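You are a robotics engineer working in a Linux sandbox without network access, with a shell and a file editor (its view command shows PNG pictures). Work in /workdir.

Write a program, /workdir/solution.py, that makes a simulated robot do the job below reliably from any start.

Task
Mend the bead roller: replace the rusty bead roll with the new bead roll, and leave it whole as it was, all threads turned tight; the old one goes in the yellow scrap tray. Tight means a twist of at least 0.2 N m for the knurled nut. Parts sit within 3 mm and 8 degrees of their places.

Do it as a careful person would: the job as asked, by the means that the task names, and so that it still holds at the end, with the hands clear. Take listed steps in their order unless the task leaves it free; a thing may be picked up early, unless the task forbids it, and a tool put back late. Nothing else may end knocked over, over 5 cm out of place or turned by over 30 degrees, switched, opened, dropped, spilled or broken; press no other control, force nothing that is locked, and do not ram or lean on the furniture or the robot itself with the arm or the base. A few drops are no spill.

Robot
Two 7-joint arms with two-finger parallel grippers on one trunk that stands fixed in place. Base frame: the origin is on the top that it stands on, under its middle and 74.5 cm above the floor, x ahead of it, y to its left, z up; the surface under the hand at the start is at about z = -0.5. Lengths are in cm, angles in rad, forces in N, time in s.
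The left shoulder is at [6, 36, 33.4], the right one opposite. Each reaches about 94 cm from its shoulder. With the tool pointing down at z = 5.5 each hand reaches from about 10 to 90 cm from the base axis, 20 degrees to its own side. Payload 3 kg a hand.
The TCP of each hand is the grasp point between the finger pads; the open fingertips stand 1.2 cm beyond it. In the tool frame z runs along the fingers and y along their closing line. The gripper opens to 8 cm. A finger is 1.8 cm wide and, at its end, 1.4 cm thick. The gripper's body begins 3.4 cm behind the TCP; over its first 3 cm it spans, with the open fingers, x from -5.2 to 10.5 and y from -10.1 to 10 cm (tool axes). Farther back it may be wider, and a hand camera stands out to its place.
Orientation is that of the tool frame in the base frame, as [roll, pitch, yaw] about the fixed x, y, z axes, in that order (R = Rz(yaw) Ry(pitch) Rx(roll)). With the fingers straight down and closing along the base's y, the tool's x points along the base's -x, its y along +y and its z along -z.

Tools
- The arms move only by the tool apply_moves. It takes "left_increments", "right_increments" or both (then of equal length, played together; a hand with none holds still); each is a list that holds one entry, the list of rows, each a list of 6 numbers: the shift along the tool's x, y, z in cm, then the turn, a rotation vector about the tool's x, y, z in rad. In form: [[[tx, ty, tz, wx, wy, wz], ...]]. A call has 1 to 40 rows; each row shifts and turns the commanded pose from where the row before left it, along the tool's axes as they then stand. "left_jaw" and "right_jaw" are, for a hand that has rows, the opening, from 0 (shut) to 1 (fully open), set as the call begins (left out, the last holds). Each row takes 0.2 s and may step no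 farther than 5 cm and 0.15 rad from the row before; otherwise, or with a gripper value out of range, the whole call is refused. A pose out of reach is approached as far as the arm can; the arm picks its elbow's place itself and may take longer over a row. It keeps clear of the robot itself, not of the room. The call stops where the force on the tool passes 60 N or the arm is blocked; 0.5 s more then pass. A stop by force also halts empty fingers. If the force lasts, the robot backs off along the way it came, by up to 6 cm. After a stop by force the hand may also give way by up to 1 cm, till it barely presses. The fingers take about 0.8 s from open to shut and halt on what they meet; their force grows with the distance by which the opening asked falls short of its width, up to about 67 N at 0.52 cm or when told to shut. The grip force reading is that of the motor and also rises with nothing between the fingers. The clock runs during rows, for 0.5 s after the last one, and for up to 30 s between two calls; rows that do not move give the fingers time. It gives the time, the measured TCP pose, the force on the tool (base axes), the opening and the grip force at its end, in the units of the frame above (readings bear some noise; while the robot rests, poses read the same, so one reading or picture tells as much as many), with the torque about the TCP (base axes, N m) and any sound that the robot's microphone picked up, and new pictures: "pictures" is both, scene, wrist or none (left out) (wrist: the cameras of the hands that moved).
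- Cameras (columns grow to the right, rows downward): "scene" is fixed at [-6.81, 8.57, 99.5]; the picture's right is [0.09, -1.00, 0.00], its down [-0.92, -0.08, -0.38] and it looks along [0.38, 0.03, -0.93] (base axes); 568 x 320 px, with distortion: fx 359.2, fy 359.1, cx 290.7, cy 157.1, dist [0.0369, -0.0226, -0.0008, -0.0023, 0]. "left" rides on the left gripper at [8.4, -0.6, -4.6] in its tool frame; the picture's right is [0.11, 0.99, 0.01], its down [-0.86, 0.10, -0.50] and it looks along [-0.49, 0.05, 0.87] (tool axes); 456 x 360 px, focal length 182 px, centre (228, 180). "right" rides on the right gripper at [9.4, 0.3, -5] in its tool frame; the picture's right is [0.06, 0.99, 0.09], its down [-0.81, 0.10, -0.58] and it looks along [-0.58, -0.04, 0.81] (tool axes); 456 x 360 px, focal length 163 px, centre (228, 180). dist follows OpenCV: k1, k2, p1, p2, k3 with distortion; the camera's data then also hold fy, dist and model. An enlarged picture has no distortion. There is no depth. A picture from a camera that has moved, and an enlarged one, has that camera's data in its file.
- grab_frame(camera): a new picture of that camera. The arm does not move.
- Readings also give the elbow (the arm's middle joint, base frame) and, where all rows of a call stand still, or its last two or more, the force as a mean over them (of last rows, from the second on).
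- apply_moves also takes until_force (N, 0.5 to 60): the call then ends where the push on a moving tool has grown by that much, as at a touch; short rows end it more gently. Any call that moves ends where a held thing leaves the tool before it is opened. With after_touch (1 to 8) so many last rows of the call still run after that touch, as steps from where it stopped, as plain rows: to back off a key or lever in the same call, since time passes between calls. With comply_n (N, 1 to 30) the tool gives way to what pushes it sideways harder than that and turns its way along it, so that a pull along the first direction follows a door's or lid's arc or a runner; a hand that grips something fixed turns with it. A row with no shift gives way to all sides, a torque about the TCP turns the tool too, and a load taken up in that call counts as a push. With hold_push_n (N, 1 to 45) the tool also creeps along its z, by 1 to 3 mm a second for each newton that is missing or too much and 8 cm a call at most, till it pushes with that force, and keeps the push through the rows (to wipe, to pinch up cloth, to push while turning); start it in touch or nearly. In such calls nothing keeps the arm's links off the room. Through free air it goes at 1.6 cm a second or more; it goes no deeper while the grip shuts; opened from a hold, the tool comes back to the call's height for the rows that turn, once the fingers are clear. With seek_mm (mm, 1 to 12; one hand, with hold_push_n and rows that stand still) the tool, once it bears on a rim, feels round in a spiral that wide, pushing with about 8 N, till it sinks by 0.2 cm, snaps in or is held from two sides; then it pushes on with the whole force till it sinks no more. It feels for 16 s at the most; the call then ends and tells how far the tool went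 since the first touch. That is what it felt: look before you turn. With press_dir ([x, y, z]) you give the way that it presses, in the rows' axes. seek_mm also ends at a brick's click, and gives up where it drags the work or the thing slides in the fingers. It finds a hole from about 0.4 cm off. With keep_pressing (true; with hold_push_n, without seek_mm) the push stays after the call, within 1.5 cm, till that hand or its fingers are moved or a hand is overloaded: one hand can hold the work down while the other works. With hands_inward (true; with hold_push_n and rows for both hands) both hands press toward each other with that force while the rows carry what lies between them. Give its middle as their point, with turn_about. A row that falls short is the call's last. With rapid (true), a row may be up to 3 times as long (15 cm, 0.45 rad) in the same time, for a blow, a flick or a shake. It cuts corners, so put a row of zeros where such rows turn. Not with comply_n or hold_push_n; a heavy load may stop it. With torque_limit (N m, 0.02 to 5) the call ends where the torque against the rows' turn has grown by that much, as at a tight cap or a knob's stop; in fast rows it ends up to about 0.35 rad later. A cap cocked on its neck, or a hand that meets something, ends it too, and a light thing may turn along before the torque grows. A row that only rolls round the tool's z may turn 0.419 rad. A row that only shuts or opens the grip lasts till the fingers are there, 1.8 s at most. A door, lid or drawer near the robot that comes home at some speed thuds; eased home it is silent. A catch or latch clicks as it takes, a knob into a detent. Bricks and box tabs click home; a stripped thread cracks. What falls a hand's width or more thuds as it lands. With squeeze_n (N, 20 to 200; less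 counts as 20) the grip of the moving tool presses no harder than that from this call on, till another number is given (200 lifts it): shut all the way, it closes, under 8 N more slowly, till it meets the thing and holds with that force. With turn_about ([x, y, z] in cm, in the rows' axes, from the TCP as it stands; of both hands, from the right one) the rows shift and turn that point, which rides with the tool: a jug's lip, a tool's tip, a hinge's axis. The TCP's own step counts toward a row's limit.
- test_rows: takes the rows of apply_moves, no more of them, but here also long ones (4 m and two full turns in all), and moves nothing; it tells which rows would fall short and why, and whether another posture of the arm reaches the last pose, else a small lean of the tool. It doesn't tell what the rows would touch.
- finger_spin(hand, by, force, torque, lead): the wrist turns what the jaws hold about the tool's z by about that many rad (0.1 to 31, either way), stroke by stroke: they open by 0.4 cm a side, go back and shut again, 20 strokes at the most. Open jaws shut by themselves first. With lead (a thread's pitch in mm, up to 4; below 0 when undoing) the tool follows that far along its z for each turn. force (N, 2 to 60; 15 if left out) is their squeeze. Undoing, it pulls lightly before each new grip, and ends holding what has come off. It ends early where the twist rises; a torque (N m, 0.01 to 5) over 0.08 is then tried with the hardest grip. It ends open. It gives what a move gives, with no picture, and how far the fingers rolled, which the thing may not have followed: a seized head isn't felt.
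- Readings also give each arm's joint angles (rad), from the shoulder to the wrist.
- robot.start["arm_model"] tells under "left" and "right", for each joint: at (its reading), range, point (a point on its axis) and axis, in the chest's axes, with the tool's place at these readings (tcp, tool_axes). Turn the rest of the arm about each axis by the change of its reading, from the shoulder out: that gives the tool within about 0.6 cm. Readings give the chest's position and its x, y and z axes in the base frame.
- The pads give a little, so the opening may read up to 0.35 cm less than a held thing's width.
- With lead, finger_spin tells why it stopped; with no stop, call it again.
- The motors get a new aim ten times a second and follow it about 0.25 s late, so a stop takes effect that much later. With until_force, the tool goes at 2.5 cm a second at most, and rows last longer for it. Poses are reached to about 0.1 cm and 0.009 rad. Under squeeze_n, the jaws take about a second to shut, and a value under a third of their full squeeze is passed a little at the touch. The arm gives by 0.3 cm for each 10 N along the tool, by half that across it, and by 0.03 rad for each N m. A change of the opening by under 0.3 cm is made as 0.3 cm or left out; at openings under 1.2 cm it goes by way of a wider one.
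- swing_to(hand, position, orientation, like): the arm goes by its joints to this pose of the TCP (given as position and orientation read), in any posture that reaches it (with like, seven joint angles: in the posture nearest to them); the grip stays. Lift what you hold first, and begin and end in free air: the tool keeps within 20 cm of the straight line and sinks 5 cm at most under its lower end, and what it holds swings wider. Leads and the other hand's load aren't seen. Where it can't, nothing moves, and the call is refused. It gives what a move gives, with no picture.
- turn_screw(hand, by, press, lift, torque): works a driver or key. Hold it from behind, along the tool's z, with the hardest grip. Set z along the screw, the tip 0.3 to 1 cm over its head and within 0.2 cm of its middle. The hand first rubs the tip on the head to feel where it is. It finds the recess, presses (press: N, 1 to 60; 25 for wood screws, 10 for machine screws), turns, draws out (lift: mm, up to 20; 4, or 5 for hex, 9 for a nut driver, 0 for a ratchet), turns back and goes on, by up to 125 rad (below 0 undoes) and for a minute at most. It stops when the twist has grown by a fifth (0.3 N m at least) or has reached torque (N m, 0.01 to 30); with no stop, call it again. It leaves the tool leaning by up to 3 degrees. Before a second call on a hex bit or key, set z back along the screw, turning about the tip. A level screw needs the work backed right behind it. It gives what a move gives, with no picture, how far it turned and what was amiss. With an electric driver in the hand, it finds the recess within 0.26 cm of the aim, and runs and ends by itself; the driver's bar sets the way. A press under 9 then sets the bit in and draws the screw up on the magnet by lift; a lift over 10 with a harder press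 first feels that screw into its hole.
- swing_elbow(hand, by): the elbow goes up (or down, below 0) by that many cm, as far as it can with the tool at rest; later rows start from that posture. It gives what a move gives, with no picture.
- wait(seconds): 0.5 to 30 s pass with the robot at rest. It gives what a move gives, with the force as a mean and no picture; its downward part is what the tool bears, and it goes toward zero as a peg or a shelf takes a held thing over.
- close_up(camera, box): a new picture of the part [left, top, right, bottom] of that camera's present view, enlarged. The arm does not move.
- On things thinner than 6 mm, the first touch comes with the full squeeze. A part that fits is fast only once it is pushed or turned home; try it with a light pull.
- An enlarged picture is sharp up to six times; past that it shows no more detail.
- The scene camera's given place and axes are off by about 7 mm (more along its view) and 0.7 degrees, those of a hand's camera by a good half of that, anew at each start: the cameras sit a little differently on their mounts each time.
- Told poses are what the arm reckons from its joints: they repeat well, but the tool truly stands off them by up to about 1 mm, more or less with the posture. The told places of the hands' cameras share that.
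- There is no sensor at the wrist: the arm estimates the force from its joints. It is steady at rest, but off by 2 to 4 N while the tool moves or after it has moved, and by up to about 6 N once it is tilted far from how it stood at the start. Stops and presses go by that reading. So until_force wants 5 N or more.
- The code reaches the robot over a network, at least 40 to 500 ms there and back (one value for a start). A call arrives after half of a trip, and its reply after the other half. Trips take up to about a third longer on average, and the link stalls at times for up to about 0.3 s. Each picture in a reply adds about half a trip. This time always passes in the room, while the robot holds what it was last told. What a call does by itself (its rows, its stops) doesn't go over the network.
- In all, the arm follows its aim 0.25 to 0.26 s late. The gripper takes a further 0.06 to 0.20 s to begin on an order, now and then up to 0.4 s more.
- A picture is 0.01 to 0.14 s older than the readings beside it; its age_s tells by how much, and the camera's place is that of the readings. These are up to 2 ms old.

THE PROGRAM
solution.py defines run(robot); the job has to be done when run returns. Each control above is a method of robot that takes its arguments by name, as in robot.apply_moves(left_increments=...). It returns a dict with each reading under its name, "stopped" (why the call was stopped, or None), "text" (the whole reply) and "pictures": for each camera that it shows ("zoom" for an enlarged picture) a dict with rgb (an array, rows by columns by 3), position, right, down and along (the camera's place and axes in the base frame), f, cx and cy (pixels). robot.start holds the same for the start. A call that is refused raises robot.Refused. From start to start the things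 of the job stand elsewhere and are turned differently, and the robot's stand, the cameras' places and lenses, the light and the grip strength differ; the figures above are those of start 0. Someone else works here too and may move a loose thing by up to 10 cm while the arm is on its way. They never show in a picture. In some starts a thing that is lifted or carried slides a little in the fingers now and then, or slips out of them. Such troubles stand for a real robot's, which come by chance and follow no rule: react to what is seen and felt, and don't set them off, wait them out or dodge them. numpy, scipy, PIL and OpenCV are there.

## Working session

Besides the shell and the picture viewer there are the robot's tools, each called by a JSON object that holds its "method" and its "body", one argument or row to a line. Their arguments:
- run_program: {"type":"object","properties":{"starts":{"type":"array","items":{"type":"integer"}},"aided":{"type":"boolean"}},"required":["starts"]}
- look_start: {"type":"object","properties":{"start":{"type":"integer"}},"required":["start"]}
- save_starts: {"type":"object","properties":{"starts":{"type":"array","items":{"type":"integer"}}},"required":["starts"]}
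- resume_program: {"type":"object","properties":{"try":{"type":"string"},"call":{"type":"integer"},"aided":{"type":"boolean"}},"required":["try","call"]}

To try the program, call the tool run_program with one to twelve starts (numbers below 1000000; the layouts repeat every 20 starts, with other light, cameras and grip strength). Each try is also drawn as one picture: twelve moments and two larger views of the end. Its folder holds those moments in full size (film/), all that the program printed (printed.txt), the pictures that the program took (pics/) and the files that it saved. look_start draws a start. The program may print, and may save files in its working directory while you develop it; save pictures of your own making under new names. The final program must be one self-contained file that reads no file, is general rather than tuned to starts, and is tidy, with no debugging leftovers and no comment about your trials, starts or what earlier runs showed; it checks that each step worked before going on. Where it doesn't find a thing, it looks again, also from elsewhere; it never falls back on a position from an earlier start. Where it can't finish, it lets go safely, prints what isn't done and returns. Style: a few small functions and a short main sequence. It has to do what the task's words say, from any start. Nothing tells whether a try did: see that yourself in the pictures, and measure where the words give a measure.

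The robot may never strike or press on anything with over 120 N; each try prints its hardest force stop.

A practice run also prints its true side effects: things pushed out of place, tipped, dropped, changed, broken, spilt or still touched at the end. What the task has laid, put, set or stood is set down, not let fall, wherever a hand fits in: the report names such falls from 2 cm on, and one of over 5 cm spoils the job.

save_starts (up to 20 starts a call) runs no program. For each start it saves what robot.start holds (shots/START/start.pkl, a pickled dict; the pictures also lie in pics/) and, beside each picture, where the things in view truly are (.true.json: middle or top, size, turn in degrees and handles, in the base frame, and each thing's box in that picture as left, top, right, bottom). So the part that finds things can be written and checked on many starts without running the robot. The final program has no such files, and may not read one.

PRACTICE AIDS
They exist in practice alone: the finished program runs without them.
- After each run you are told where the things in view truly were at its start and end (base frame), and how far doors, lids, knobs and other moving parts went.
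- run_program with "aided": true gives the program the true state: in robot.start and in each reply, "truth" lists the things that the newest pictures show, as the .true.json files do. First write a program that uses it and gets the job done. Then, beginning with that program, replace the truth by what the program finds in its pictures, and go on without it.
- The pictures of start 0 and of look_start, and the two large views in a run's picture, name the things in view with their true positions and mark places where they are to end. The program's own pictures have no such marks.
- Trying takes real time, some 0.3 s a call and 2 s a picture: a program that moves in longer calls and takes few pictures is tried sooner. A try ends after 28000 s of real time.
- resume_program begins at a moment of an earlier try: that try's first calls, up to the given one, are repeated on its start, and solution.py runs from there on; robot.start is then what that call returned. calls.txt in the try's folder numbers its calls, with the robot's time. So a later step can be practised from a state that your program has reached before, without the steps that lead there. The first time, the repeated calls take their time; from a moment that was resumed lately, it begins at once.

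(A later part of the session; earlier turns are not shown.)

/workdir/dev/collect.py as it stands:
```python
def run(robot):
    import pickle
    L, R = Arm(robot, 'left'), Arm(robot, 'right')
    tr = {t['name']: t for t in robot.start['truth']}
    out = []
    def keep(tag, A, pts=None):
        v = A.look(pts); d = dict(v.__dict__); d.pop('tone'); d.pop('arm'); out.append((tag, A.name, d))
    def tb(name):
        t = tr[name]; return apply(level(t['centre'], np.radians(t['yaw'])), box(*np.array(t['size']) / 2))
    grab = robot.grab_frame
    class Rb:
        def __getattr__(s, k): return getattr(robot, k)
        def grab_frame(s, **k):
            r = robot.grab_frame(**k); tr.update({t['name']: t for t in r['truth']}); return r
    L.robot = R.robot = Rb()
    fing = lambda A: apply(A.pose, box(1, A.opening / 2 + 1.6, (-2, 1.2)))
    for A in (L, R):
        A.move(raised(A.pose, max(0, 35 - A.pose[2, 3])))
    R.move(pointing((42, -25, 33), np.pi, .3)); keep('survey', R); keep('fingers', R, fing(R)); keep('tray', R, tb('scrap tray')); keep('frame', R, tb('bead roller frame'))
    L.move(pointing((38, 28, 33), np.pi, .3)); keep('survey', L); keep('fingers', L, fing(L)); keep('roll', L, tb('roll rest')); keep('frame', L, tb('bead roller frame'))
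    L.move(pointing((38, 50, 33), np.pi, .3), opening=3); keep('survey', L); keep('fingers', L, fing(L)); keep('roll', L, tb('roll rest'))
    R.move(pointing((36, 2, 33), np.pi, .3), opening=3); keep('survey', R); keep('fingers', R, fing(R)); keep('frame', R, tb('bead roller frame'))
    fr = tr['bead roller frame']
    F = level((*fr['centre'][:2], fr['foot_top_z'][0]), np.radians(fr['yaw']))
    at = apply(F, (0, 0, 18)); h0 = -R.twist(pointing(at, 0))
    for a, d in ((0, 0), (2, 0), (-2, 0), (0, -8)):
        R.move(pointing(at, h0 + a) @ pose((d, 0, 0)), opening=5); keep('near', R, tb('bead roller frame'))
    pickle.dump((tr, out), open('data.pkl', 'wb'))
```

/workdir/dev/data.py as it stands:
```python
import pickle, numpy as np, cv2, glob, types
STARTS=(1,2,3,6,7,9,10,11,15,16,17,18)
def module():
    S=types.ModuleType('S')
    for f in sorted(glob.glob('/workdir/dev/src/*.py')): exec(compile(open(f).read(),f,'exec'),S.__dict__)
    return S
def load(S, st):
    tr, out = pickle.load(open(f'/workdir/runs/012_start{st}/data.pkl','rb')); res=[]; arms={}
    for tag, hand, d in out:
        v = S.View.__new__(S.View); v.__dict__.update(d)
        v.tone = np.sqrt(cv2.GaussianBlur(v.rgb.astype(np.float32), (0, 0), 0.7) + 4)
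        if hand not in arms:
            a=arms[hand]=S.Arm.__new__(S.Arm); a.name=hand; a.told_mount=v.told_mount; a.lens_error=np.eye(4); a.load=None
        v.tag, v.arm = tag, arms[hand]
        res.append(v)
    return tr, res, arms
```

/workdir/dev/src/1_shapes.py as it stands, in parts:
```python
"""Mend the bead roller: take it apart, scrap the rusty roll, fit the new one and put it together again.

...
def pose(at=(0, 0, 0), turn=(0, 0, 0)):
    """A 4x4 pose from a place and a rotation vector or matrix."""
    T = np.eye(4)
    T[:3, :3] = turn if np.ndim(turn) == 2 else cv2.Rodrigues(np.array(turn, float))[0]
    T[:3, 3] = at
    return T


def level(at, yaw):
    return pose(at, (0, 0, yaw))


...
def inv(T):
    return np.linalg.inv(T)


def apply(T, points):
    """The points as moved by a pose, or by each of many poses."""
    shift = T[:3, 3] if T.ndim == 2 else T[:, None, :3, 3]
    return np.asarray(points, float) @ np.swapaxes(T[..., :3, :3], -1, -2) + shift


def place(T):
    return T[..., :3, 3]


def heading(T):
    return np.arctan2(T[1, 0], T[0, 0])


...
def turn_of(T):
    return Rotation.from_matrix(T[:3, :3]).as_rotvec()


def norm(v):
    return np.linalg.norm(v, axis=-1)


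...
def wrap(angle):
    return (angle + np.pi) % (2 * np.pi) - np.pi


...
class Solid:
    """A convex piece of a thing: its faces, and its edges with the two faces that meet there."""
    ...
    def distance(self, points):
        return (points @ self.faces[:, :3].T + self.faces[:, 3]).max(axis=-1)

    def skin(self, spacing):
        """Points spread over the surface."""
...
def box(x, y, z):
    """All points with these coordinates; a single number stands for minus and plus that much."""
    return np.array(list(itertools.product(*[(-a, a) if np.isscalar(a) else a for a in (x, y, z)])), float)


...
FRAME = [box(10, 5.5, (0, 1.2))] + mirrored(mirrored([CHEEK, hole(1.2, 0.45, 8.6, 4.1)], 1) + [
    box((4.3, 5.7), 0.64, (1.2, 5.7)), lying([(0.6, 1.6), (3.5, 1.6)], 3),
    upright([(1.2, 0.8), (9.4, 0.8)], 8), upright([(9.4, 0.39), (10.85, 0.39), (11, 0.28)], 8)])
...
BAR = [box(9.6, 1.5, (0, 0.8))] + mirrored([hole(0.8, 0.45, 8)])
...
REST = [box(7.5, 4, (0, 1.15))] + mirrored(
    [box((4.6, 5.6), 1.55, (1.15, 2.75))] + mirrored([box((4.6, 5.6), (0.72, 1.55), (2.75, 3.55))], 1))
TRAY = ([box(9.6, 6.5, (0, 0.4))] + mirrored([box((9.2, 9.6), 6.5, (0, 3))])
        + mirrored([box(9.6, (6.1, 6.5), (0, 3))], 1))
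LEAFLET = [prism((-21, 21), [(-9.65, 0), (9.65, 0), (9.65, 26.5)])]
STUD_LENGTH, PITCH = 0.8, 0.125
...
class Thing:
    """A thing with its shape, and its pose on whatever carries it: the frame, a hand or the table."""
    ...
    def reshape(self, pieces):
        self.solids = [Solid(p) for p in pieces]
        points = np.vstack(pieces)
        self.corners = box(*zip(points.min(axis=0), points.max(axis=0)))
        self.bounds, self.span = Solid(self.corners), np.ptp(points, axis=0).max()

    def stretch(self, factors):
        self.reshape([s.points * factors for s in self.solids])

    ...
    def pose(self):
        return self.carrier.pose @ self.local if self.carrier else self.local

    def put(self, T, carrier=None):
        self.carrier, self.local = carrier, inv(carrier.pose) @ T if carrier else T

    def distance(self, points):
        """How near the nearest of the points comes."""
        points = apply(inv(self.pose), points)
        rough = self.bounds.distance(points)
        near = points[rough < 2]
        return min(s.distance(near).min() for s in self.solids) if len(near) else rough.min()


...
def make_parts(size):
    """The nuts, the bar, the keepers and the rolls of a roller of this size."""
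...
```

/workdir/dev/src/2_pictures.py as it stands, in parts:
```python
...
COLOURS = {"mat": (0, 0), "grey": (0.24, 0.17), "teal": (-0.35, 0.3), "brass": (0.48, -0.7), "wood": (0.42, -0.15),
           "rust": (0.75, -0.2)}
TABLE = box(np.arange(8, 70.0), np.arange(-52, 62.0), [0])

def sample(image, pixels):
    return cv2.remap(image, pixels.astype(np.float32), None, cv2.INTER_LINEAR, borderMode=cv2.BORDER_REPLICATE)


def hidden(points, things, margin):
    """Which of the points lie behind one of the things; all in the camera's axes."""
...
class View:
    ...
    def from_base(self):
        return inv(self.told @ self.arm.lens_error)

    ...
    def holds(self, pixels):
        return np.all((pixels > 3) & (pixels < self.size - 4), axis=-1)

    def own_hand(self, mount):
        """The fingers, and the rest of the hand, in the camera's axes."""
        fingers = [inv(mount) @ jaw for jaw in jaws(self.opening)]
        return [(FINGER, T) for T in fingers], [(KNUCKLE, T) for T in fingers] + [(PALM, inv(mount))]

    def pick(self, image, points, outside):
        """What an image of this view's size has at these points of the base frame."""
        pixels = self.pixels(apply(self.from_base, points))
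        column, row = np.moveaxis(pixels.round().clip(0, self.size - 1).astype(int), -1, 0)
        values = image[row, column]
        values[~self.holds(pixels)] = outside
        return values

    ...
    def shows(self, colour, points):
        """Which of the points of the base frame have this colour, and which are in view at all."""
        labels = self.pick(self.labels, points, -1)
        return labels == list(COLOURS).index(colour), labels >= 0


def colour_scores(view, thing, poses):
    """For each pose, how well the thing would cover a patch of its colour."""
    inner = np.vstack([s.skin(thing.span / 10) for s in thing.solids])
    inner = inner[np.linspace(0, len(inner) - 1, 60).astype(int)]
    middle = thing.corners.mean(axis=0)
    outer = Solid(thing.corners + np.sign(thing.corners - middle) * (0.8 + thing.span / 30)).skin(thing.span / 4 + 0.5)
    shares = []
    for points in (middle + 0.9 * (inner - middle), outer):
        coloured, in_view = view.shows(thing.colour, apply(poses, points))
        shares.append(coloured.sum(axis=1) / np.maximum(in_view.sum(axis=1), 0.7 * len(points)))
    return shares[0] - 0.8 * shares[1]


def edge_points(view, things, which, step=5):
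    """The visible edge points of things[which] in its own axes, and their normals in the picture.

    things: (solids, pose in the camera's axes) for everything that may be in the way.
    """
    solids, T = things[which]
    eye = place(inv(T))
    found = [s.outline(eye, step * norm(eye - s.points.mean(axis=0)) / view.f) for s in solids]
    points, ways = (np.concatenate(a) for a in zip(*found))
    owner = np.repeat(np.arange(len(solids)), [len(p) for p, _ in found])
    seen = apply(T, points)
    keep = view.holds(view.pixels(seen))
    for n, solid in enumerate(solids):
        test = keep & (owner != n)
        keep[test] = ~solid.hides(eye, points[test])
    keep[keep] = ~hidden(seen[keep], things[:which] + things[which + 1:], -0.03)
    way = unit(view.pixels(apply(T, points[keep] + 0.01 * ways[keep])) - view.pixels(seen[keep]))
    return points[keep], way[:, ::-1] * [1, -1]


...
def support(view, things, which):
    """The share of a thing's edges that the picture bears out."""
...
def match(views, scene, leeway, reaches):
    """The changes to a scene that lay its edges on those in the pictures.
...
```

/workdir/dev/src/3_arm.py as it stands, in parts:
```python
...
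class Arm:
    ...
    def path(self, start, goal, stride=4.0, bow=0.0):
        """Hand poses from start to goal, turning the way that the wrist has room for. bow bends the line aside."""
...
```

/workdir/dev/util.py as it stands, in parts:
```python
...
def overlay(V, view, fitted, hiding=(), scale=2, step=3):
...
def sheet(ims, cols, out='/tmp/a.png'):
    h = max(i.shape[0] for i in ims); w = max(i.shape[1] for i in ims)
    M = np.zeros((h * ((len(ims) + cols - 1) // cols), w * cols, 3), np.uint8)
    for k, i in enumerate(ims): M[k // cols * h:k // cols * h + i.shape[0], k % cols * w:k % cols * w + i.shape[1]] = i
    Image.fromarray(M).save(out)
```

View /tmp/a.png

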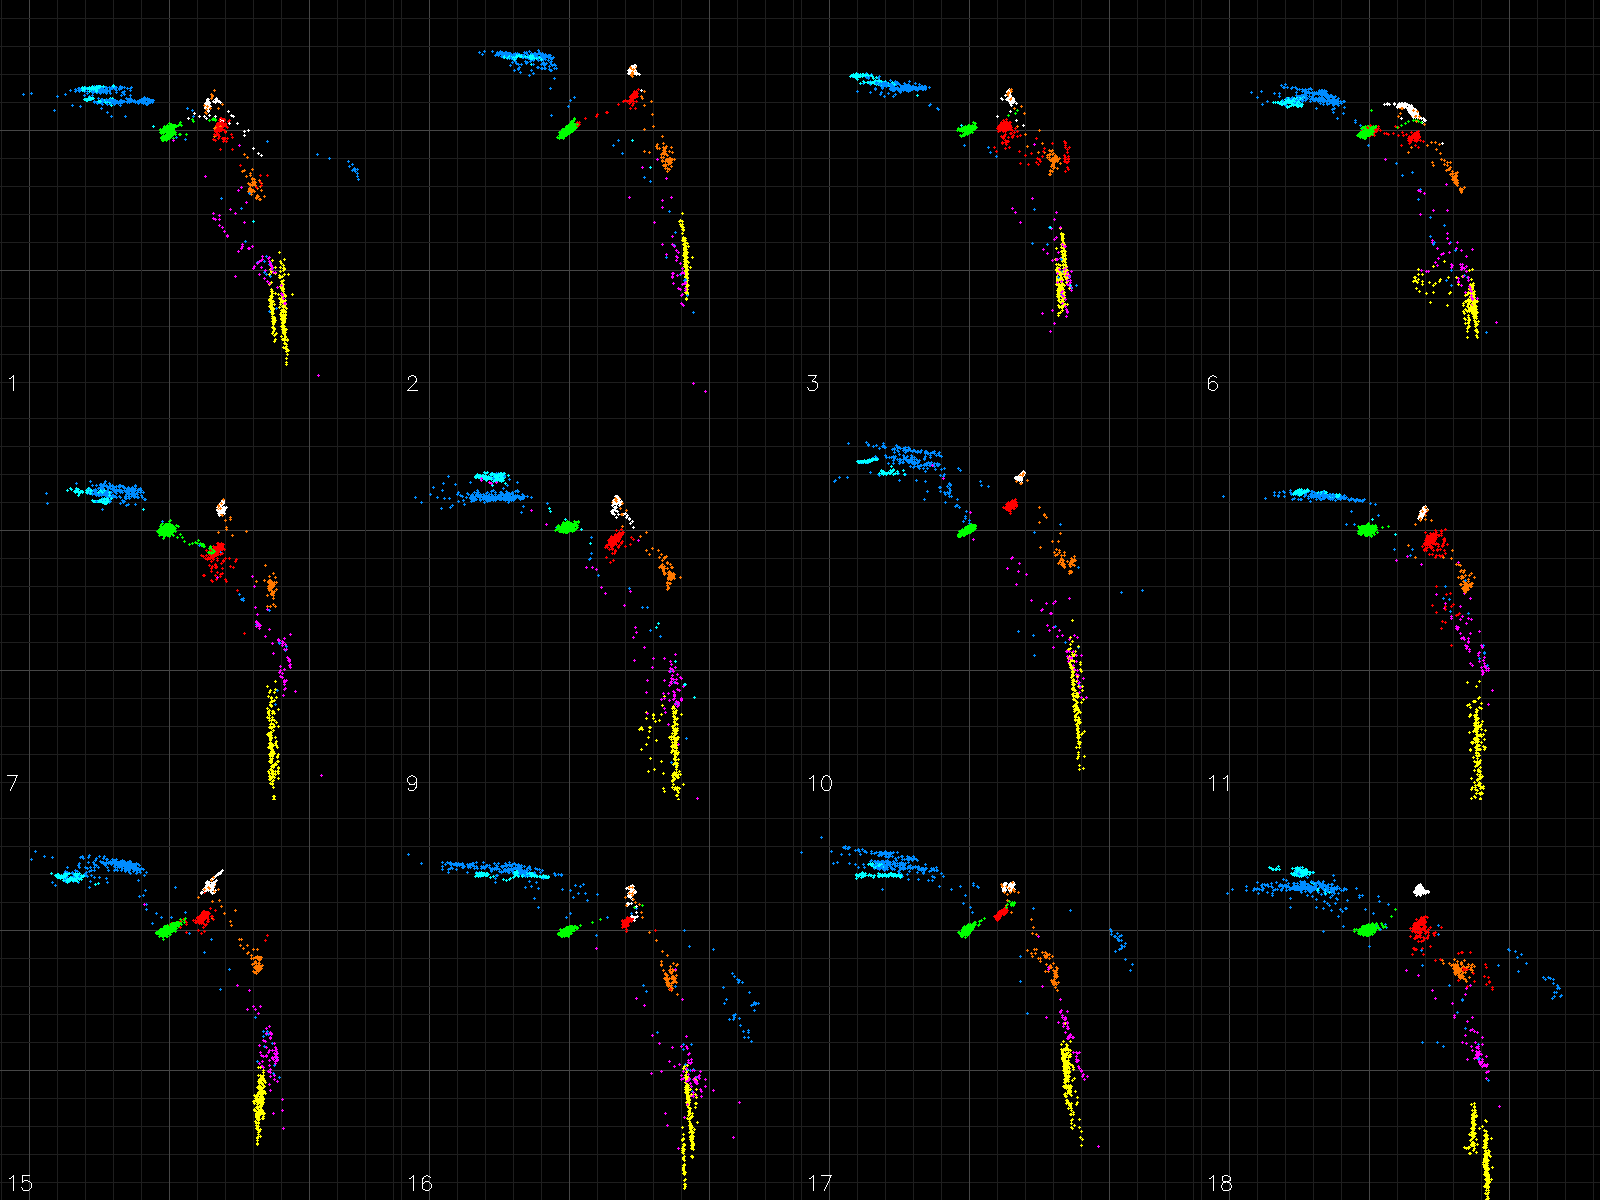

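```bash
cd /workdir && python3 - <<'E'
import re
p='dev/src/2_pictures.py'; s=open(p).read()
s=re.sub(r'COLOURS = \{.*?\}', '''COLOURS = {"mat": (0, 0), "grey": (0.15, 0.06), "teal": (-0.12, 0.12), "brass": (0.36, -0.45), "wood": (0.32, -0.13),
           "rust": (0.6, -0.2)}''', s, flags=re.S)
open(p,'w').write(s)
E
cat > dev/src/4_scene.py <<'E'


# ---------------------------------------------------------------- what is where

# How far a thing is likely to be off: shift (3), turn (3), size, and length against width.
UNKNOWN = (0.6, 0.6, 0.3, 0, 0.03, 0.08, 0, 0)
KNOWN = (0.2, 0.2, 0.06, 0.003, 0.003, 0.03, 0, 0)
LOOSE = (0.3, 0.3, 0.15, 0.01, 0.05, 0.05, 0, 0)
HELD = (0.25, 0.015, 0.25, 0.005, 0.08, 0.005, 0, 0)
WIDE, NEAR = (1, 0.8, 0.6, 0.45, 0.3, 0.2, 0.12, 0.08), (0.4, 0.3, 0.2, 0.12, 0.08)


def stretching(change):
    return 1 + change[6] + change[7] * np.array([1, -1, 0])


def likely_poses(views, thing, floor, shunned):
    """The few poses that best explain the patches of the thing's colour. floor(points) tells what they lie on."""
    def scores(poses):
        return np.sort([colour_scores(view, thing, poses) for view in views], axis=0)[-2:].mean(axis=0)

    def spread(spots, yaws, lie):
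        poses = np.tile([level((0, 0, 0), yaw) @ lie for yaw in yaws], (len(spots), 1, 1))
        poses[:, :3, 3] += np.repeat(spots, len(yaws), axis=0)
        return poses

    spots = floor(TABLE[(TABLE % (1 + thing.span // 14) == 0).all(axis=1)])
    middles = spots + apply(thing.lies[0], thing.corners.mean(axis=0))
    spots = spots[np.any([view.shows(thing.colour, middles)[0] for view in views], axis=0)]
    poses = np.vstack([spread(spots, np.arange(20) * np.pi / 10, lie) for lie in thing.lies])
    merit = scores(poses)
    for spot in shunned:
        merit[norm((place(poses) - spot)[:, :2]) < 2.5] = 0
    for _ in range(4):
        if merit.max(initial=0) < 0.15:
            return
        best = poses[merit.argmax()]
        merit[norm(place(poses) - place(best)) < 2.5] = 0
        steps = np.linspace(-1, 1, 7) * (0.5 + thing.span / 25)
        finer = spread(place(best) + box(steps, steps, [0]), np.linspace(-0.2, 0.2, 9), pose(turn=best[:3, :3]))
        yield finer[scores(finer).argmax()]


class Scene:
    """What is known about the things on the table."""

    def __init__(self):
        self.frame = Thing("bead roller", "teal", FRAME + [p + (0, 0, 9.4) for p in BAR[:1]])
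        self.tray = Thing("scrap tray", "brass", TRAY)
        self.rest = Thing("roll rest", "wood", REST)
        self.leaflet = Thing("leaflet", "grey", LEAFLET)
        self.things = [self.frame, self.tray, self.rest, self.leaflet]
        self.height = 0.0
        self.bare = np.zeros(len(TABLE), bool)

    def known(self, but=()):
        return [thing for thing in self.things if thing.local is not None and thing not in but]

    def in_the_way(self, view, but=()):
        others = [(thing.solids, self.seen_pose(view, thing)) for thing in self.known(but)]
        return others + [*itertools.chain(*view.own_hand(view.arm.mount))]

    @staticmethod
    def seen_pose(view, thing):
        return inv(view.arm.mount) @ thing.local if thing.carrier is view.arm else view.from_base @ thing.pose

    def floor(self, points):
        """The points, set down on the table or on a plate that stands there."""
        points = points * (1, 1, 0) + (0, 0, self.height)
        for thing in {self.frame, self.tray, self.rest} & set(self.known()):
            plate = thing.solids[0]
            over = plate.distance(apply(inv(thing.pose), points) * (1, 1, 0)) < 0.01
            points[over, 2] = apply(thing.pose, plate.points)[:, 2].max()
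        return points

    def clearance(self, points, but=()):
        return min(points[:, 2].min() - self.height + 0.6, *(thing.distance(points) for thing in self.known(but)))

    def note_mat(self, view):
        """Marks where the view shows the bare mat."""
        points = TABLE + (0, 0, self.height)
        bare, in_view = view.shows("mat", points)
        seen = apply(view.from_base, points)
        in_view &= (bare | ~hidden(seen, self.in_the_way(view), 0.7)) & (norm(seen) < 2 * view.told[2, 3])
        self.bare[in_view] = bare[in_view]

    def measure(self, views, thing, leeway, reaches=NEAR):
        """Fits the thing to the views, and tells how well the last of them bears it out."""
        own_axes = inv(level(place(thing.pose), heading(thing.pose))) @ thing.pose
        pivot = thing.local if isinstance(thing.carrier, Arm) else own_axes
        fixed = {view: (self.seen_pose(view, thing) @ inv(pivot), self.in_the_way(view, [thing])) for view in views}

        def scene(change, view):
            T = fixed[view][0] @ pose(change[:3], change[3:6]) @ pivot @ np.diag([*stretching(change), 1])
            return [(thing.solids, T)], fixed[view][1]

        change = match(views, scene, leeway, reaches)
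        share = support(views[-1], sum(scene(change, views[-1]), []), 0)
        thing.local = thing.local @ inv(pivot) @ pose(change[:3], change[3:6]) @ pivot
        if change[6]:
            thing.stretch(stretching(change))
        return share


def calibrate_on_fingers(arm, views):
    """Finds how the camera truly sits on the hand, from where it sees the fingers."""
    mounts = np.array([view.told_mount for view in views])
    arm.told_mount = pose(place(mounts).mean(axis=0), Rotation.from_matrix(mounts[:, :3, :3]).mean().as_matrix())

    def scene_from(error):
        return lambda change, view: view.own_hand(arm.told_mount @ error @ pose(change[:3], change[3:]))

    def improved(error, leeway, reaches):
        change = match(views, scene_from(error), leeway, reaches)
        return error @ pose(change[:3], change[3:])

    def merit(error):
        return np.mean([support(view, sum(view.own_hand(arm.told_mount @ error), []), n)
                        for view in views for n in (0, 1)])

    steps = np.linspace(-0.9, 0.9, 5)
    tries = [improved(pose(at), (0.5, 0.5, 0.5, 0, 0, 0), (0.3, 0.25, 0.2, 0.1)) for at in box(steps, steps, [0])]
    arm.lens_error = improved(max(tries, key=merit), (0.5, 0.5, 0.5, 0.004, 0.004, 0.004), (0.15, 0.1, 0.06, 0.04))
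    return merit(arm.lens_error)


def calibrate_on_frame(scene, arm, finger_views, frame_views):
    """Measures the size and height of the roller together with the camera's seat, from views all round it."""
    frame = scene.frame

    def parts(change):
        return arm.lens_error @ pose(change[:3], change[3:6]), frame.pose @ level(change[6:9], change[9])

    def model(change, view):
        error, T = parts(change)
        fingers, hand = view.own_hand(arm.told_mount @ error)
        if view in finger_views:
            return fingers, hand
        sag = pose(change[11:].reshape(-1, 3)[frame_views.index(view)])
        return [(frame.solids, inv(sag @ view.told @ error) @ T @ np.diag([1 + change[10]] * 3 + [1]))], fingers + hand

    leeway = [0.1] * 3 + [0.004] * 3 + [0.5, 0.5, 0.5, 0.03, 0.02] + [0.02] * 3 * len(frame_views)
    change = match(finger_views + frame_views, model, leeway, NEAR + (0.05,))
    arm.lens_error, frame.local = parts(change)
    frame.stretch(1 + change[10])
E
cat > /tmp/t3.py <<'E'
import sys; sys.path.insert(0,'/workdir/dev')
import data,time,pickle; from util import *
S=data.module(); globals().update({k:v for k,v in S.__dict__.items() if k[0]!='_'})
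np.set_printoptions(precision=3,suppress=True,linewidth=200)
cal={}
for st in data.STARTS:
    tr,vs,arms=data.load(S,st); t=time.time(); o=[]
    for n,a in arms.items():
        m=calibrate_on_fingers(a,[v for v in vs if v.arm is a and v.tag=='fingers']); cal[st,n]=(a.told_mount,a.lens_error)
        o+=[n[0],round(m,2),place(a.lens_error),turn_of(a.lens_error)]
    print(st,*o,round(time.time()-t,1))
pickle.dump(cal,open('/tmp/cal.pkl','wb'))
E
python3 /tmp/t3.py
cat > /tmp/t4.py <<'E'
exec(open('/tmp/t3.py').read().split('cal={}')[0])
np.set_printoptions(precision=1)
cal=pickle.load(open('/tmp/cal.pkl','rb'))
for st in data.STARTS:
    tr,vs,arms=data.load(S,st); t=time.time()
    for n,a in arms.items(): a.told_mount,a.lens_error=cal[st,n]
    sc=Scene(); sv=[v for v in vs if v.tag=='survey']; new=make_parts(.96)[-1]; sc.things.append(new); o=[]
    for th,nm in ((sc.frame,'bead roller frame'),(sc.leaflet,'bead roller leaflet'),(sc.tray,'scrap tray'),(sc.rest,'roll rest'),(new,'new bead roll')):
        err=lambda T:'%.1f/%d'%(norm(place(T)[:2]-tr[nm]['centre'][:2]),abs(np.degrees(wrap(2*(heading(T)-np.radians(tr[nm]['yaw'])))/2)))
        gs=list(likely_poses(sv,th,sc.floor,[]))
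        th.put(gs[0]); e0=err(gs[0])
        order=sorted(sv,key=lambda v:colour_scores(v,th,gs[0][None])[0])
        sh=sc.measure(order,th,UNKNOWN[:6]+((.05,0) if th in(sc.frame,sc.rest) else (.05,.05) if th is sc.tray else (0,0)),WIDE)
        o+=['|',nm.split()[-1],e0,err(th.pose),'%.2f'%sh]
    print(st,*o,round(time.time()-t,1))
E
python3 /tmp/t4.py
```

```text
1 r 0.82 [-0.159 -0.271 -0.081] [ 0.001 -0.007 -0.011] l 0.84 [ 0.196 -0.051  0.354] [ 0.002 -0.005 -0.003] 1.4
2 r 0.81 [ 0.196 -0.356 -0.223] [ 0.001  0.    -0.001] l 0.72 [ 0.    -0.663  0.484] [ 0.001 -0.004 -0.003] 1.4
3 r 0.84 [-0.176 -0.119  0.727] [ 0.001 -0.002 -0.005] l 0.83 [0.237 0.24  0.13 ] [-0.     0.007  0.005] 1.4
6 r 0.84 [ 0.364 -0.303 -0.251] [0.001 0.004 0.004] l 0.81 [-0.261 -0.377 -0.177] [ 0.001 -0.005 -0.001] 1.4
7 r 0.85 [-0.523 -0.297 -0.193] [ 0.002 -0.001  0.005] l 0.81 [-0.233 -0.172  0.158] [-0.001  0.    -0.003] 1.4
9 r 0.83 [-0.568 -0.194  0.131] [0.002 0.005 0.002] l 0.79 [ 0.279 -0.539  0.526] [-0.     0.007 -0.002] 1.4
10 r 0.87 [ 0.067 -0.498 -0.786] [ 0.003 -0.005 -0.004] l 0.81 [0.055 0.106 0.16 ] [ 0.002  0.003 -0.003] 1.4
11 r 0.82 [0.341 0.022 0.327] [-0.002  0.006  0.008] l 0.8 [ 0.106 -0.462 -0.347] [-0.001  0.001  0.001] 1.4
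15 r 0.82 [ 0.475 -0.307 -0.004] [-0.     0.002  0.001] l 0.76 [-0.484 -0.248 -0.334] [ 0.001  0.001 -0.003] 1.4
16 r 0.82 [-0.234  0.161 -0.254] [-0.002 -0.002 -0.005] l 0.81 [0.596 0.143 0.646] [ 0.001 -0.004 -0.004] 1.4
17 r 0.84 [-0.204 -0.132  0.037] [-0.006 -0.     0.006] l 0.79 [ 0.266  0.004 -0.409] [ 0.002 -0.001 -0.01 ] 1.4
18 r 0.83 [-0.009 -0.173 -0.147] [-0.001  0.003  0.006] l 0.83 [ 0.131  0.332 -0.655] [ 0.002  0.003 -0.004] 1.4
1 | frame 1.6/0 1.2/0 0.56 | leaflet 25.3/4 25.1/3 0.45 | tray 0.6/0 0.1/0 0.94 | rest 0.7/0 0.1/0 0.88 | roll 0.1/0 0.2/0 0.77 3.4
2 | frame 0.3/1 0.1/0 0.84 | leaflet 16.2/86 16.6/85 0.24 | tray 0.5/1 0.0/0 0.96 | rest 0.6/0 0.0/0 0.88 | roll 0.2/4 0.1/0 0.60 2.9
3 | frame 1.1/1 0.2/0 0.92 | leaflet 22.4/63 22.7/63 0.36 | tray 0.3/0 0.2/0 0.80 | rest 0.6/5 0.2/0 0.88 | roll 0.2/0 0.2/0 0.69 2.8
6 | frame 2.6/7 1.6/0 0.57 | leaflet 13.9/82 14.3/81 0.40 | tray 0.4/0 0.2/0 0.90 | rest 0.2/1 0.1/0 0.86 | roll 0.4/1 0.2/1 0.51 2.3
7 | frame 0.4/0 0.1/0 0.67 | leaflet 13.7/29 14.0/31 0.22 | tray 0.4/0 0.1/0 0.91 | rest 1.4/1 1.0/0 0.55 | roll 0.2/1 0.4/1 0.57 3.2
9 | frame 0.8/1 0.1/0 0.86 | leaflet 11.5/48 11.7/49 0.34 | tray 0.5/0 0.3/0 0.85 | rest 0.5/3 0.1/0 0.92 | roll 0.4/3 0.1/0 0.55 2.8
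10 | frame 0.8/9 0.8/6 0.37 | leaflet 3.6/20 3.7/21 0.32 | tray 0.2/0 0.1/0 0.99 | rest 0.9/1 0.1/0 0.82 | roll 0.3/4 0.3/0 0.62 2.7
11 | frame 42.5/42 42.4/44 0.31 | leaflet 13.9/84 14.1/84 0.33 | tray 0.9/1 0.3/0 0.88 | rest 0.8/14 0.2/0 0.84 | roll 0.3/0 0.1/0 0.67 2.8
15 | frame 2.0/2 1.6/0 0.71 | leaflet 13.5/87 12.7/89 0.35 | tray 0.5/1 0.1/0 1.00 | rest 1.9/5 1.5/0 0.63 | roll 0.6/1 0.3/0 0.39 2.3
16 | frame 1.8/13 1.6/12 0.36 | leaflet 11.8/43 12.1/41 0.35 | tray 0.8/1 0.2/0 0.88 | rest 0.9/0 0.1/0 0.96 | roll 0.3/0 0.1/2 0.69 3.1
17 | frame 0.4/4 0.2/0 0.87 | leaflet 17.7/71 17.4/71 0.35 | tray 0.3/2 0.2/0 0.88 | rest 0.2/0 0.1/0 0.90 | roll 0.6/1 0.2/0 0.71 2.6
18 | frame 1.6/6 1.0/4 0.35 | leaflet 9.8/43 9.8/42 0.38 | tray 0.2/1 0.2/0 0.87 | rest 1.0/8 0.6/5 0.58 | roll 0.1/1 0.1/0 0.73 2.5
```

```bash
cd /workdir && cat > /tmp/t5.py <<'E'
exec(open('/tmp/t3.py').read().split('cal={}')[0])
cal=pickle.load(open('/tmp/cal.pkl','rb')); ims=[]
for st in (7,16):
    tr,vs,arms=data.load(S,st)
    for n,a in arms.items(): a.told_mount,a.lens_error=cal[st,n]
    sc=Scene(); t=tr['bead roller leaflet']; T=level((*t['centre'][:2],t['foot_top_z'][0]),np.radians(t['yaw']))
    ims+=[overlay(S,v,[(sc.leaflet.solids,v.from_base@T)],scale=1) for v in vs if v.tag=='survey']
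sheet(ims,4)
E
python3 /tmp/t5.py
```

```text
(no output)
```

View /tmp/a.png

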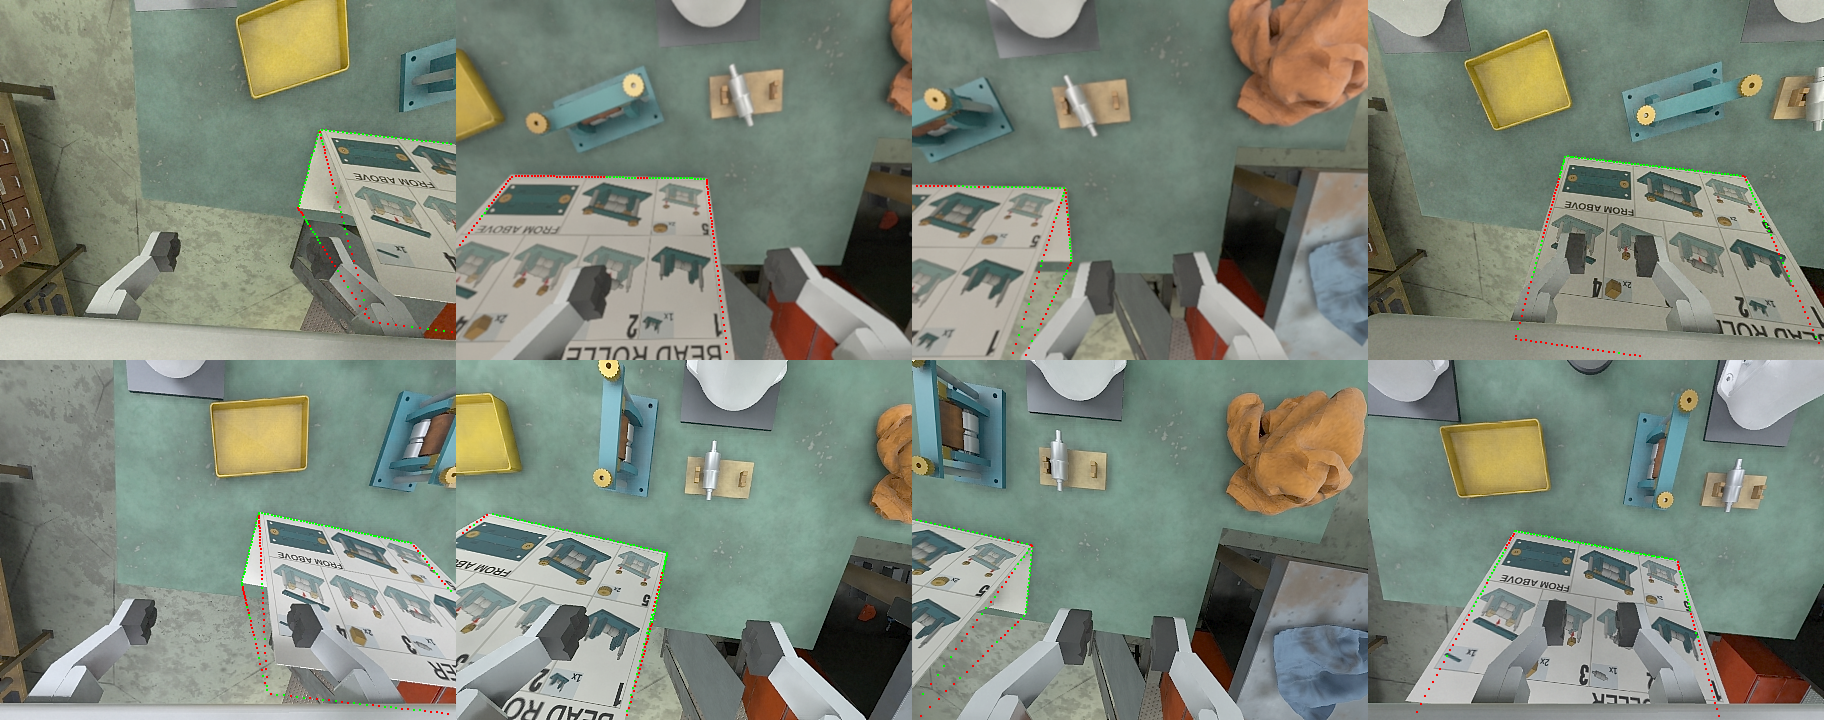

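```bash
cd /workdir && python3 - <<'E'
import re
def sub(p,a,b,c):
    s=open(p).read(); i=s.index(a); j=s.index(b,i); open(p,'w').write(s[:i]+c+s[j:])
p='dev/src/1_shapes.py'; s=open(p).read().replace('(9.65, 0), (9.65, 26.5)','(9.65, 0), (2.7, 26.5)'); open(p,'w').write(s)
sub('dev/src/2_pictures.py','def colour_scores','def edge_points','''def colour_scores(views, thing, poses):
    """For each pose, how well the thing would cover a patch of its colour that has the mat around it."""
    def share(colour, points):
        counts = np.sum([view.shows(colour, apply(poses, points)) for view in views], axis=(0, 3))
        return counts[0] / np.maximum(counts[1], 0.8 * len(points))

    inner = np.vstack([s.skin(thing.span / 15) for s in thing.solids])
    inner = inner[np.arange(80) * 7919 % len(inner)] * (0.9, 0.9, 1)
    rim = thing.bounds.skin(thing.span / 8)
    rim = rim[rim[:, 2] < rim[:, 2].min() + 0.01] * (1, 1, 0)
    outward = np.sign(rim) * (abs(rim) > abs(rim).max(axis=0) - 0.01)
    around = (rim + outward * (0.8 + thing.span / 20))[outward.any(axis=1)]
    return share(thing.colour, inner) * (0.5 - 0.5 * share(thing.colour, around) + 0.5 * share("mat", around))


def edge_scores(view, things, moves, width):
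    """For each move in the base frame, how well the edges of things[0] would then lie on contrast in the picture."""
    points, normals = edge_points(view, things, 0)
    if not len(points):
        return np.zeros(len(moves))
    seen = apply(things[0][1], points)
    across = normals * np.maximum(1, width * view.f / seen[:, 2:])
    pixels = view.pixels(apply(view.from_base @ moves @ inv(view.from_base), seen))
    contrast = norm(sample(view.tone, pixels + across) - sample(view.tone, pixels - across))
    return np.sum(np.minimum(contrast, 2) * view.holds(pixels), axis=1)


''')
sub('dev/src/4_scene.py','def likely_poses','class Scene','''def spread(spots, yaws, T):
    """The pose T, turned by each of the yaws and shifted to each of the spots."""
    poses = np.tile([level((0, 0, 0), yaw) @ T for yaw in yaws], (len(spots), 1, 1))
    poses[:, :3, 3] += np.repeat(spots, len(yaws), axis=0)
    return poses


''')
sub('dev/src/4_scene.py','    def measure','    def measure','''    def guesses(self, views, thing):
        """The few poses that best explain the patches of the thing's colour."""
        spots = self.floor(TABLE[(TABLE % (1 + thing.span // 14) == 0).all(axis=1)])
        middles = spots + apply(thing.lies[0], thing.corners.mean(axis=0))
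        spots = spots[np.any([view.shows(thing.colour, middles + shift)[0] for view in views
                              for shift in box(thing.span / 8, thing.span / 8, [0])], axis=0)]
        poses = np.vstack([spread(spots, np.arange(20) * np.pi / 10, lie) for lie in thing.lies])
        merit = colour_scores(views, thing, poses)
        for twin in self.known([thing]):
            merit[(twin.colour == thing.colour) & (norm(place(poses) - place(twin.pose)) < 2.5)] = 0
        for _ in range(4):
            if merit.max(initial=0) > 0.2:
                best = poses[merit.argmax()]
                merit[norm(place(poses) - place(best)) < 2.5] = 0
                yield best

    def snap(self, views, thing):
        """Slides and turns the thing to where its edges lie on the most contrast."""
        steps, middle = np.linspace(-1, 1, 13) * (0.8 + thing.span / 12), place(thing.pose)
        moves = spread(middle + box(steps, steps, [0]), np.linspace(-0.3, 0.3, 15), pose(-middle))
        merit = sum(edge_scores(view, [(thing.solids, view.from_base @ thing.pose)] + self.in_the_way(view, [thing]),
                                moves, (steps[1] - steps[0]) * 0.7) for view in views)
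        thing.put(moves[merit.argmax()] @ thing.pose)

''')
s=open('/tmp/t4.py').read().replace('list(likely_poses(sv,th,sc.floor,[]))','list(sc.guesses(sv,th))').replace('colour_scores(v,th,gs[0][None])[0])','colour_scores([v],th,gs[0][None])[0]); sc.snap(order,th)')
open('/tmp/t4.py','w').write(s)
E
cat > dev/edit.py <<'E'
def sub(p,a,b,c):
    p='/workdir/dev/src/'+p; s=open(p).read(); i=s.index(a); j=s.index(b,i) if b else len(s); open(p,'w').write(s[:i]+c+s[j:])
def rep(p,a,c):
    p='/workdir/dev/src/'+p; s=open(p).read(); assert s.count(a)==1,(a,s.count(a)); open(p,'w').write(s.replace(a,c))
E
python3 /tmp/t4.py
```

```text
1 | frame 1.1/0 0.0/0 0.70 | leaflet 64.5/70 66.8/89 0.76 | tray 0.4/2 0.1/0 0.93 | rest 1.1/6 0.1/0 0.88 | roll 0.4/4 0.2/0 0.53 5.0
2 | frame 1.3/9 0.1/0 0.84 | leaflet 3.5/4 0.2/0 0.54 | tray 0.9/3 0.0/0 0.96 | rest 0.8/9 0.1/0 0.81 | roll 74.0/77 73.7/79 0.38 4.5
3 | frame 1.7/6 0.2/0 0.91 | leaflet 4.0/1 0.6/0 0.66 | tray 1.3/2 0.2/0 0.90 | rest 0.3/2 0.2/0 0.91 | roll 0.5/8 0.2/0 0.67 4.1
6 | frame 0.6/8 0.1/0 0.81 | leaflet 6.8/4 2.1/0 0.51 | tray 0.5/2 0.2/0 0.90 | rest 1.3/7 0.1/0 0.89 | roll 71.6/54 69.9/71 0.39 3.4
7 | frame 1.0/15 0.1/0 0.87 | leaflet 1.1/11 0.1/0 0.50 | tray 0.4/1 0.1/0 0.92 | rest 0.8/1 0.2/0 0.92 | roll 0.4/1 0.4/1 0.47 5.0
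9 | frame 0.8/4 0.1/0 0.86 | leaflet 67.8/71 71.5/89 0.75 | tray 0.8/0 0.4/0 0.65 | rest 0.6/3 0.1/0 0.93 | roll 0.4/3 0.1/1 0.56 4.1
10 | frame 1.8/6 0.2/0 0.90 | leaflet 3.4/0 0.0/0 0.62 | tray 0.8/9 0.4/0 0.96 | rest 0.1/4 0.1/0 0.92 | roll 85.7/64 85.1/70 0.46 3.8
11 | frame 1.0/5 0.3/0 0.75 | leaflet 2.7/3 0.5/0 0.64 | tray 1.4/11 0.3/0 0.86 | rest 1.1/2 0.2/0 0.89 | roll 13.4/73 13.4/88 0.28 4.1
15 | frame 0.9/0 0.1/0 0.84 | leaflet 5.2/0 0.2/0 0.71 | tray 0.8/4 0.3/0 0.90 | rest 1.6/0 0.1/0 0.93 | roll 71.2/49 70.4/55 0.49 3.4
16 | frame 0.6/4 0.1/0 0.69 | leaflet 58.3/63 54.9/76 0.27 | tray 1.0/8 0.2/0 0.87 | rest 1.3/0 0.1/0 0.96 | roll 0.4/0 0.1/1 0.57 4.6
17 | frame 1.5/0 0.2/0 0.86 | leaflet 75.8/83 78.9/82 0.66 | tray 1.0/0 0.2/0 0.90 | rest 0.9/3 0.1/0 0.86 | roll 68.6/68 67.6/63 0.35 4.1
18 | frame 0.5/0 0.2/0 0.79 | leaflet 71.4/54 76.8/55 0.18 | tray 0.8/4 0.2/0 0.69 | rest 0.3/6 0.1/0 0.87 | roll 71.1/6 71.1/3 0.41 3.8
```

```bash
cd /workdir && python3 - <<'E'
import sys; sys.path.insert(0,'dev')
from edit import *
rep('2_pictures.py','''(0.5 - 0.5 * share(thing.colour, around) + 0.5 * share("mat", around))''','(1 - share(thing.colour, around)) ** 1.5')
rep('4_scene.py','''        middles = spots + apply''','''        spots = spots[self.table.distance(spots * (1, 1, 0)) < -0.6 * thing.corners[:, 1].max()]
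        middles = spots + apply''')
rep('4_scene.py','''        self.bare[in_view] = bare[in_view]
''','''        self.bare[in_view] = bare[in_view]
        self.room = cKDTree(TABLE[~self.bare])
        wide = TABLE[self.room.query(TABLE)[0] > 2.5]
        self.table = Solid((wide[:, None] + box(2.5, 2.5, 99)).reshape(-1, 3))
''')
s=open('/tmp/t4.py').read().replace("o=[]\n","o=[]\n    for v in sv: sc.note_mat(v)\n    ims.append(cv2.resize(np.uint8(sc.bare*150+100*(sc.table.distance(TABLE)<0)).reshape(62,-1,1).repeat(3,2),None,fx=3,fy=3,interpolation=0))\n").replace('for st in','ims=[]\nfor st in')+'sheet(ims,4)\n'
open('/tmp/t4.py','w').write(s)
E
python3 /tmp/t4.py
```

```text
1 | frame 1.1/0 0.0/0 0.70 | leaflet 2.6/1 0.2/0 0.47 | tray 0.4/2 0.1/0 0.93 | rest 1.1/6 0.1/0 0.89 | roll 0.4/4 0.2/0 0.53 3.3
2 | frame 1.3/9 0.1/0 0.84 | leaflet 5.0/4 0.1/0 0.56 | tray 0.9/3 0.0/0 0.96 | rest 0.8/9 0.1/0 0.89 | roll 1.6/4 0.1/0 0.59 3.3
3 | frame 1.7/6 0.2/0 0.91 | leaflet 7.9/1 4.2/0 0.61 | tray 1.3/2 0.2/0 0.90 | rest 0.3/2 0.2/0 0.91 | roll 0.5/8 0.2/0 0.56 3.1
6 | frame 0.6/8 0.1/0 0.81 | leaflet 6.8/4 2.1/0 0.51 | tray 0.5/2 0.2/0 0.90 | rest 1.3/7 0.1/0 0.89 | roll 0.2/0 0.2/1 0.70 3.1
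7 | frame 1.0/2 0.2/0 0.69 | leaflet 4.3/6 0.2/0 0.68 | tray 0.4/1 0.1/0 0.92 | rest 1.3/0 0.2/0 0.95 | roll 0.4/1 0.4/1 0.47 3.0
9 | frame 0.8/4 0.1/0 0.86 | leaflet 13.9/53 17.6/53 0.37 | tray 0.8/0 0.4/0 0.65 | rest 0.6/3 0.1/0 0.93 | roll 0.4/3 0.1/1 0.51 3.2
10 | frame 0.6/11 0.2/0 0.90 | leaflet 3.4/0 0.0/0 0.62 | tray 0.8/9 0.4/0 0.96 | rest 0.1/4 0.1/0 0.92 | roll 0.4/10 0.6/6 0.69 2.8
11 | frame 1.0/5 0.3/0 0.83 | leaflet 2.7/3 0.5/0 0.64 | tray 1.4/11 0.3/0 0.86 | rest 1.1/2 0.2/0 0.89 | roll 0.3/1 0.2/1 0.50 3.1
15 | frame 0.9/0 0.1/0 0.80 | leaflet 1.2/0 0.1/0 0.68 | tray 1.2/4 0.3/0 0.90 | rest 1.3/0 0.1/0 0.93 | roll 0.2/4 0.1/0 0.45 3.1
16 | frame 0.6/4 0.1/0 0.69 | leaflet 4.2/10 0.0/0 0.67 | tray 1.0/8 0.2/0 0.87 | rest 1.3/0 0.1/0 0.96 | roll 0.4/0 0.1/1 0.57 3.2
17 | frame 1.5/0 0.2/0 0.86 | leaflet 11.4/11 6.4/0 0.55 | tray 1.0/0 0.2/0 0.86 | rest 0.9/3 0.1/0 0.86 | roll 68.6/68 67.6/63 0.35 3.0
18 | frame 0.5/0 0.2/0 0.79 | leaflet 12.4/35 17.2/19 0.39 | tray 0.8/4 0.2/0 0.69 | rest 0.3/11 0.1/0 0.82 | roll 0.4/6 0.1/1 0.69 2.9
```

View /tmp/a.png

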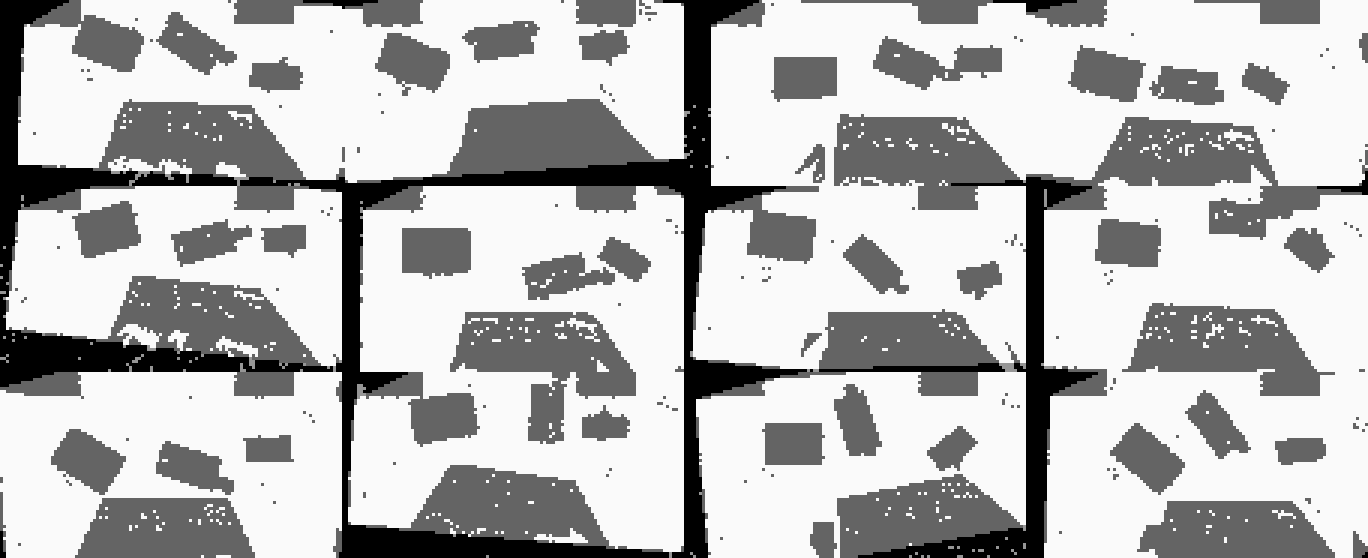

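```bash
cd /workdir && python3 - <<'E'
import sys; sys.path.insert(0,'dev')
from edit import *
rep('2_pictures.py','''        """Which of the points of the base frame have this colour, and which are in view at all."""
        labels = self.pick(self.labels, points, -1)
        return labels == list(COLOURS).index(colour), labels >= 0''','''        """Which of the points of the base frame have one of these colours, and which are in view at all."""
        labels = self.pick(self.labels, points, -1)
        return np.array([name in colour for name in COLOURS] + [False])[labels], labels >= 0''')
rep('4_scene.py','"leaflet", "grey"','"leaflet", "grey, teal, wood or brass"')
rep('4_scene.py','''        self.room = cKDTree(TABLE[~self.bare])
''','''        self.room = cKDTree(TABLE[cv2.medianBlur(np.uint8(self.bare).reshape(len(AHEAD), -1), 5).ravel() == 0])
''')
rep('2_pictures.py','TABLE = box(np.arange(8, 70.0), np.arange(-52, 62.0), [0])','AHEAD, ASIDE = np.arange(4, 74), np.arange(-56, 66)\nTABLE = box(AHEAD, ASIDE, [0])')
E
python3 /tmp/t4.py | cut -d'|' -f1,3,6
```

```text
Traceback (most recent call last):
  File "/tmp/t4.py", line 10, in <module>
    ims.append(cv2.resize(np.uint8(sc.bare*150+100*(sc.table.distance(TABLE)<0)).reshape(62,-1,1).repeat(3,2),None,fx=3,fy=3,interpolation=0))
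                          ~~~~~~~~~~~~~~~~~~~~~~~~~~~~~~~~~~~~~~~~~~~~~~~~~~~~~~~~~~~~~~^^^^^^^^^
ValueError: cannot reshape array of size 8540 into shape (62,newaxis,1)
```

```bash
cd /workdir && sed -i 's/reshape(62/reshape(70/' /tmp/t4.py && python3 /tmp/t4.py | cut -d'|' -f1,3,6
```

```text
1 | leaflet 36.2/16 31.5/24 0.29 | roll 0.4/4 0.2/0 0.53 3.5
2 | leaflet 56.8/77 55.7/80 0.29 | roll 1.6/4 0.1/0 0.59 3.6
3 | leaflet 7.9/1 4.2/0 0.61 | roll 0.5/8 0.2/0 0.56 3.1
6 | leaflet 6.8/4 2.1/0 0.51 | roll 0.2/0 0.2/1 0.70 3.7
7 | leaflet 49.3/12 53.2/7 0.42 | roll 0.4/1 0.4/1 0.47 3.2
9 | leaflet 54.7/53 56.5/66 0.54 | roll 0.4/3 0.1/1 0.51 3.4
10 | leaflet 56.4/90 58.1/80 0.59 | roll 0.4/10 0.6/6 0.69 3.2
11 | leaflet 49.5/20 52.4/23 0.46 | roll 0.3/1 0.2/1 0.50 3.6
15 | leaflet 1.2/0 0.0/0 0.77 | roll 0.2/4 0.1/0 0.45 3.4
16 | leaflet 47.3/45 47.9/65 0.38 | roll 0.4/0 0.1/1 0.55 3.6
17 | leaflet 37.4/6 38.7/4 0.43 | roll 68.6/68 67.5/64 0.31 3.5
18 | leaflet 0.9/0 0.0/0 0.81 | roll 0.4/6 0.1/1 0.69 3.4
```

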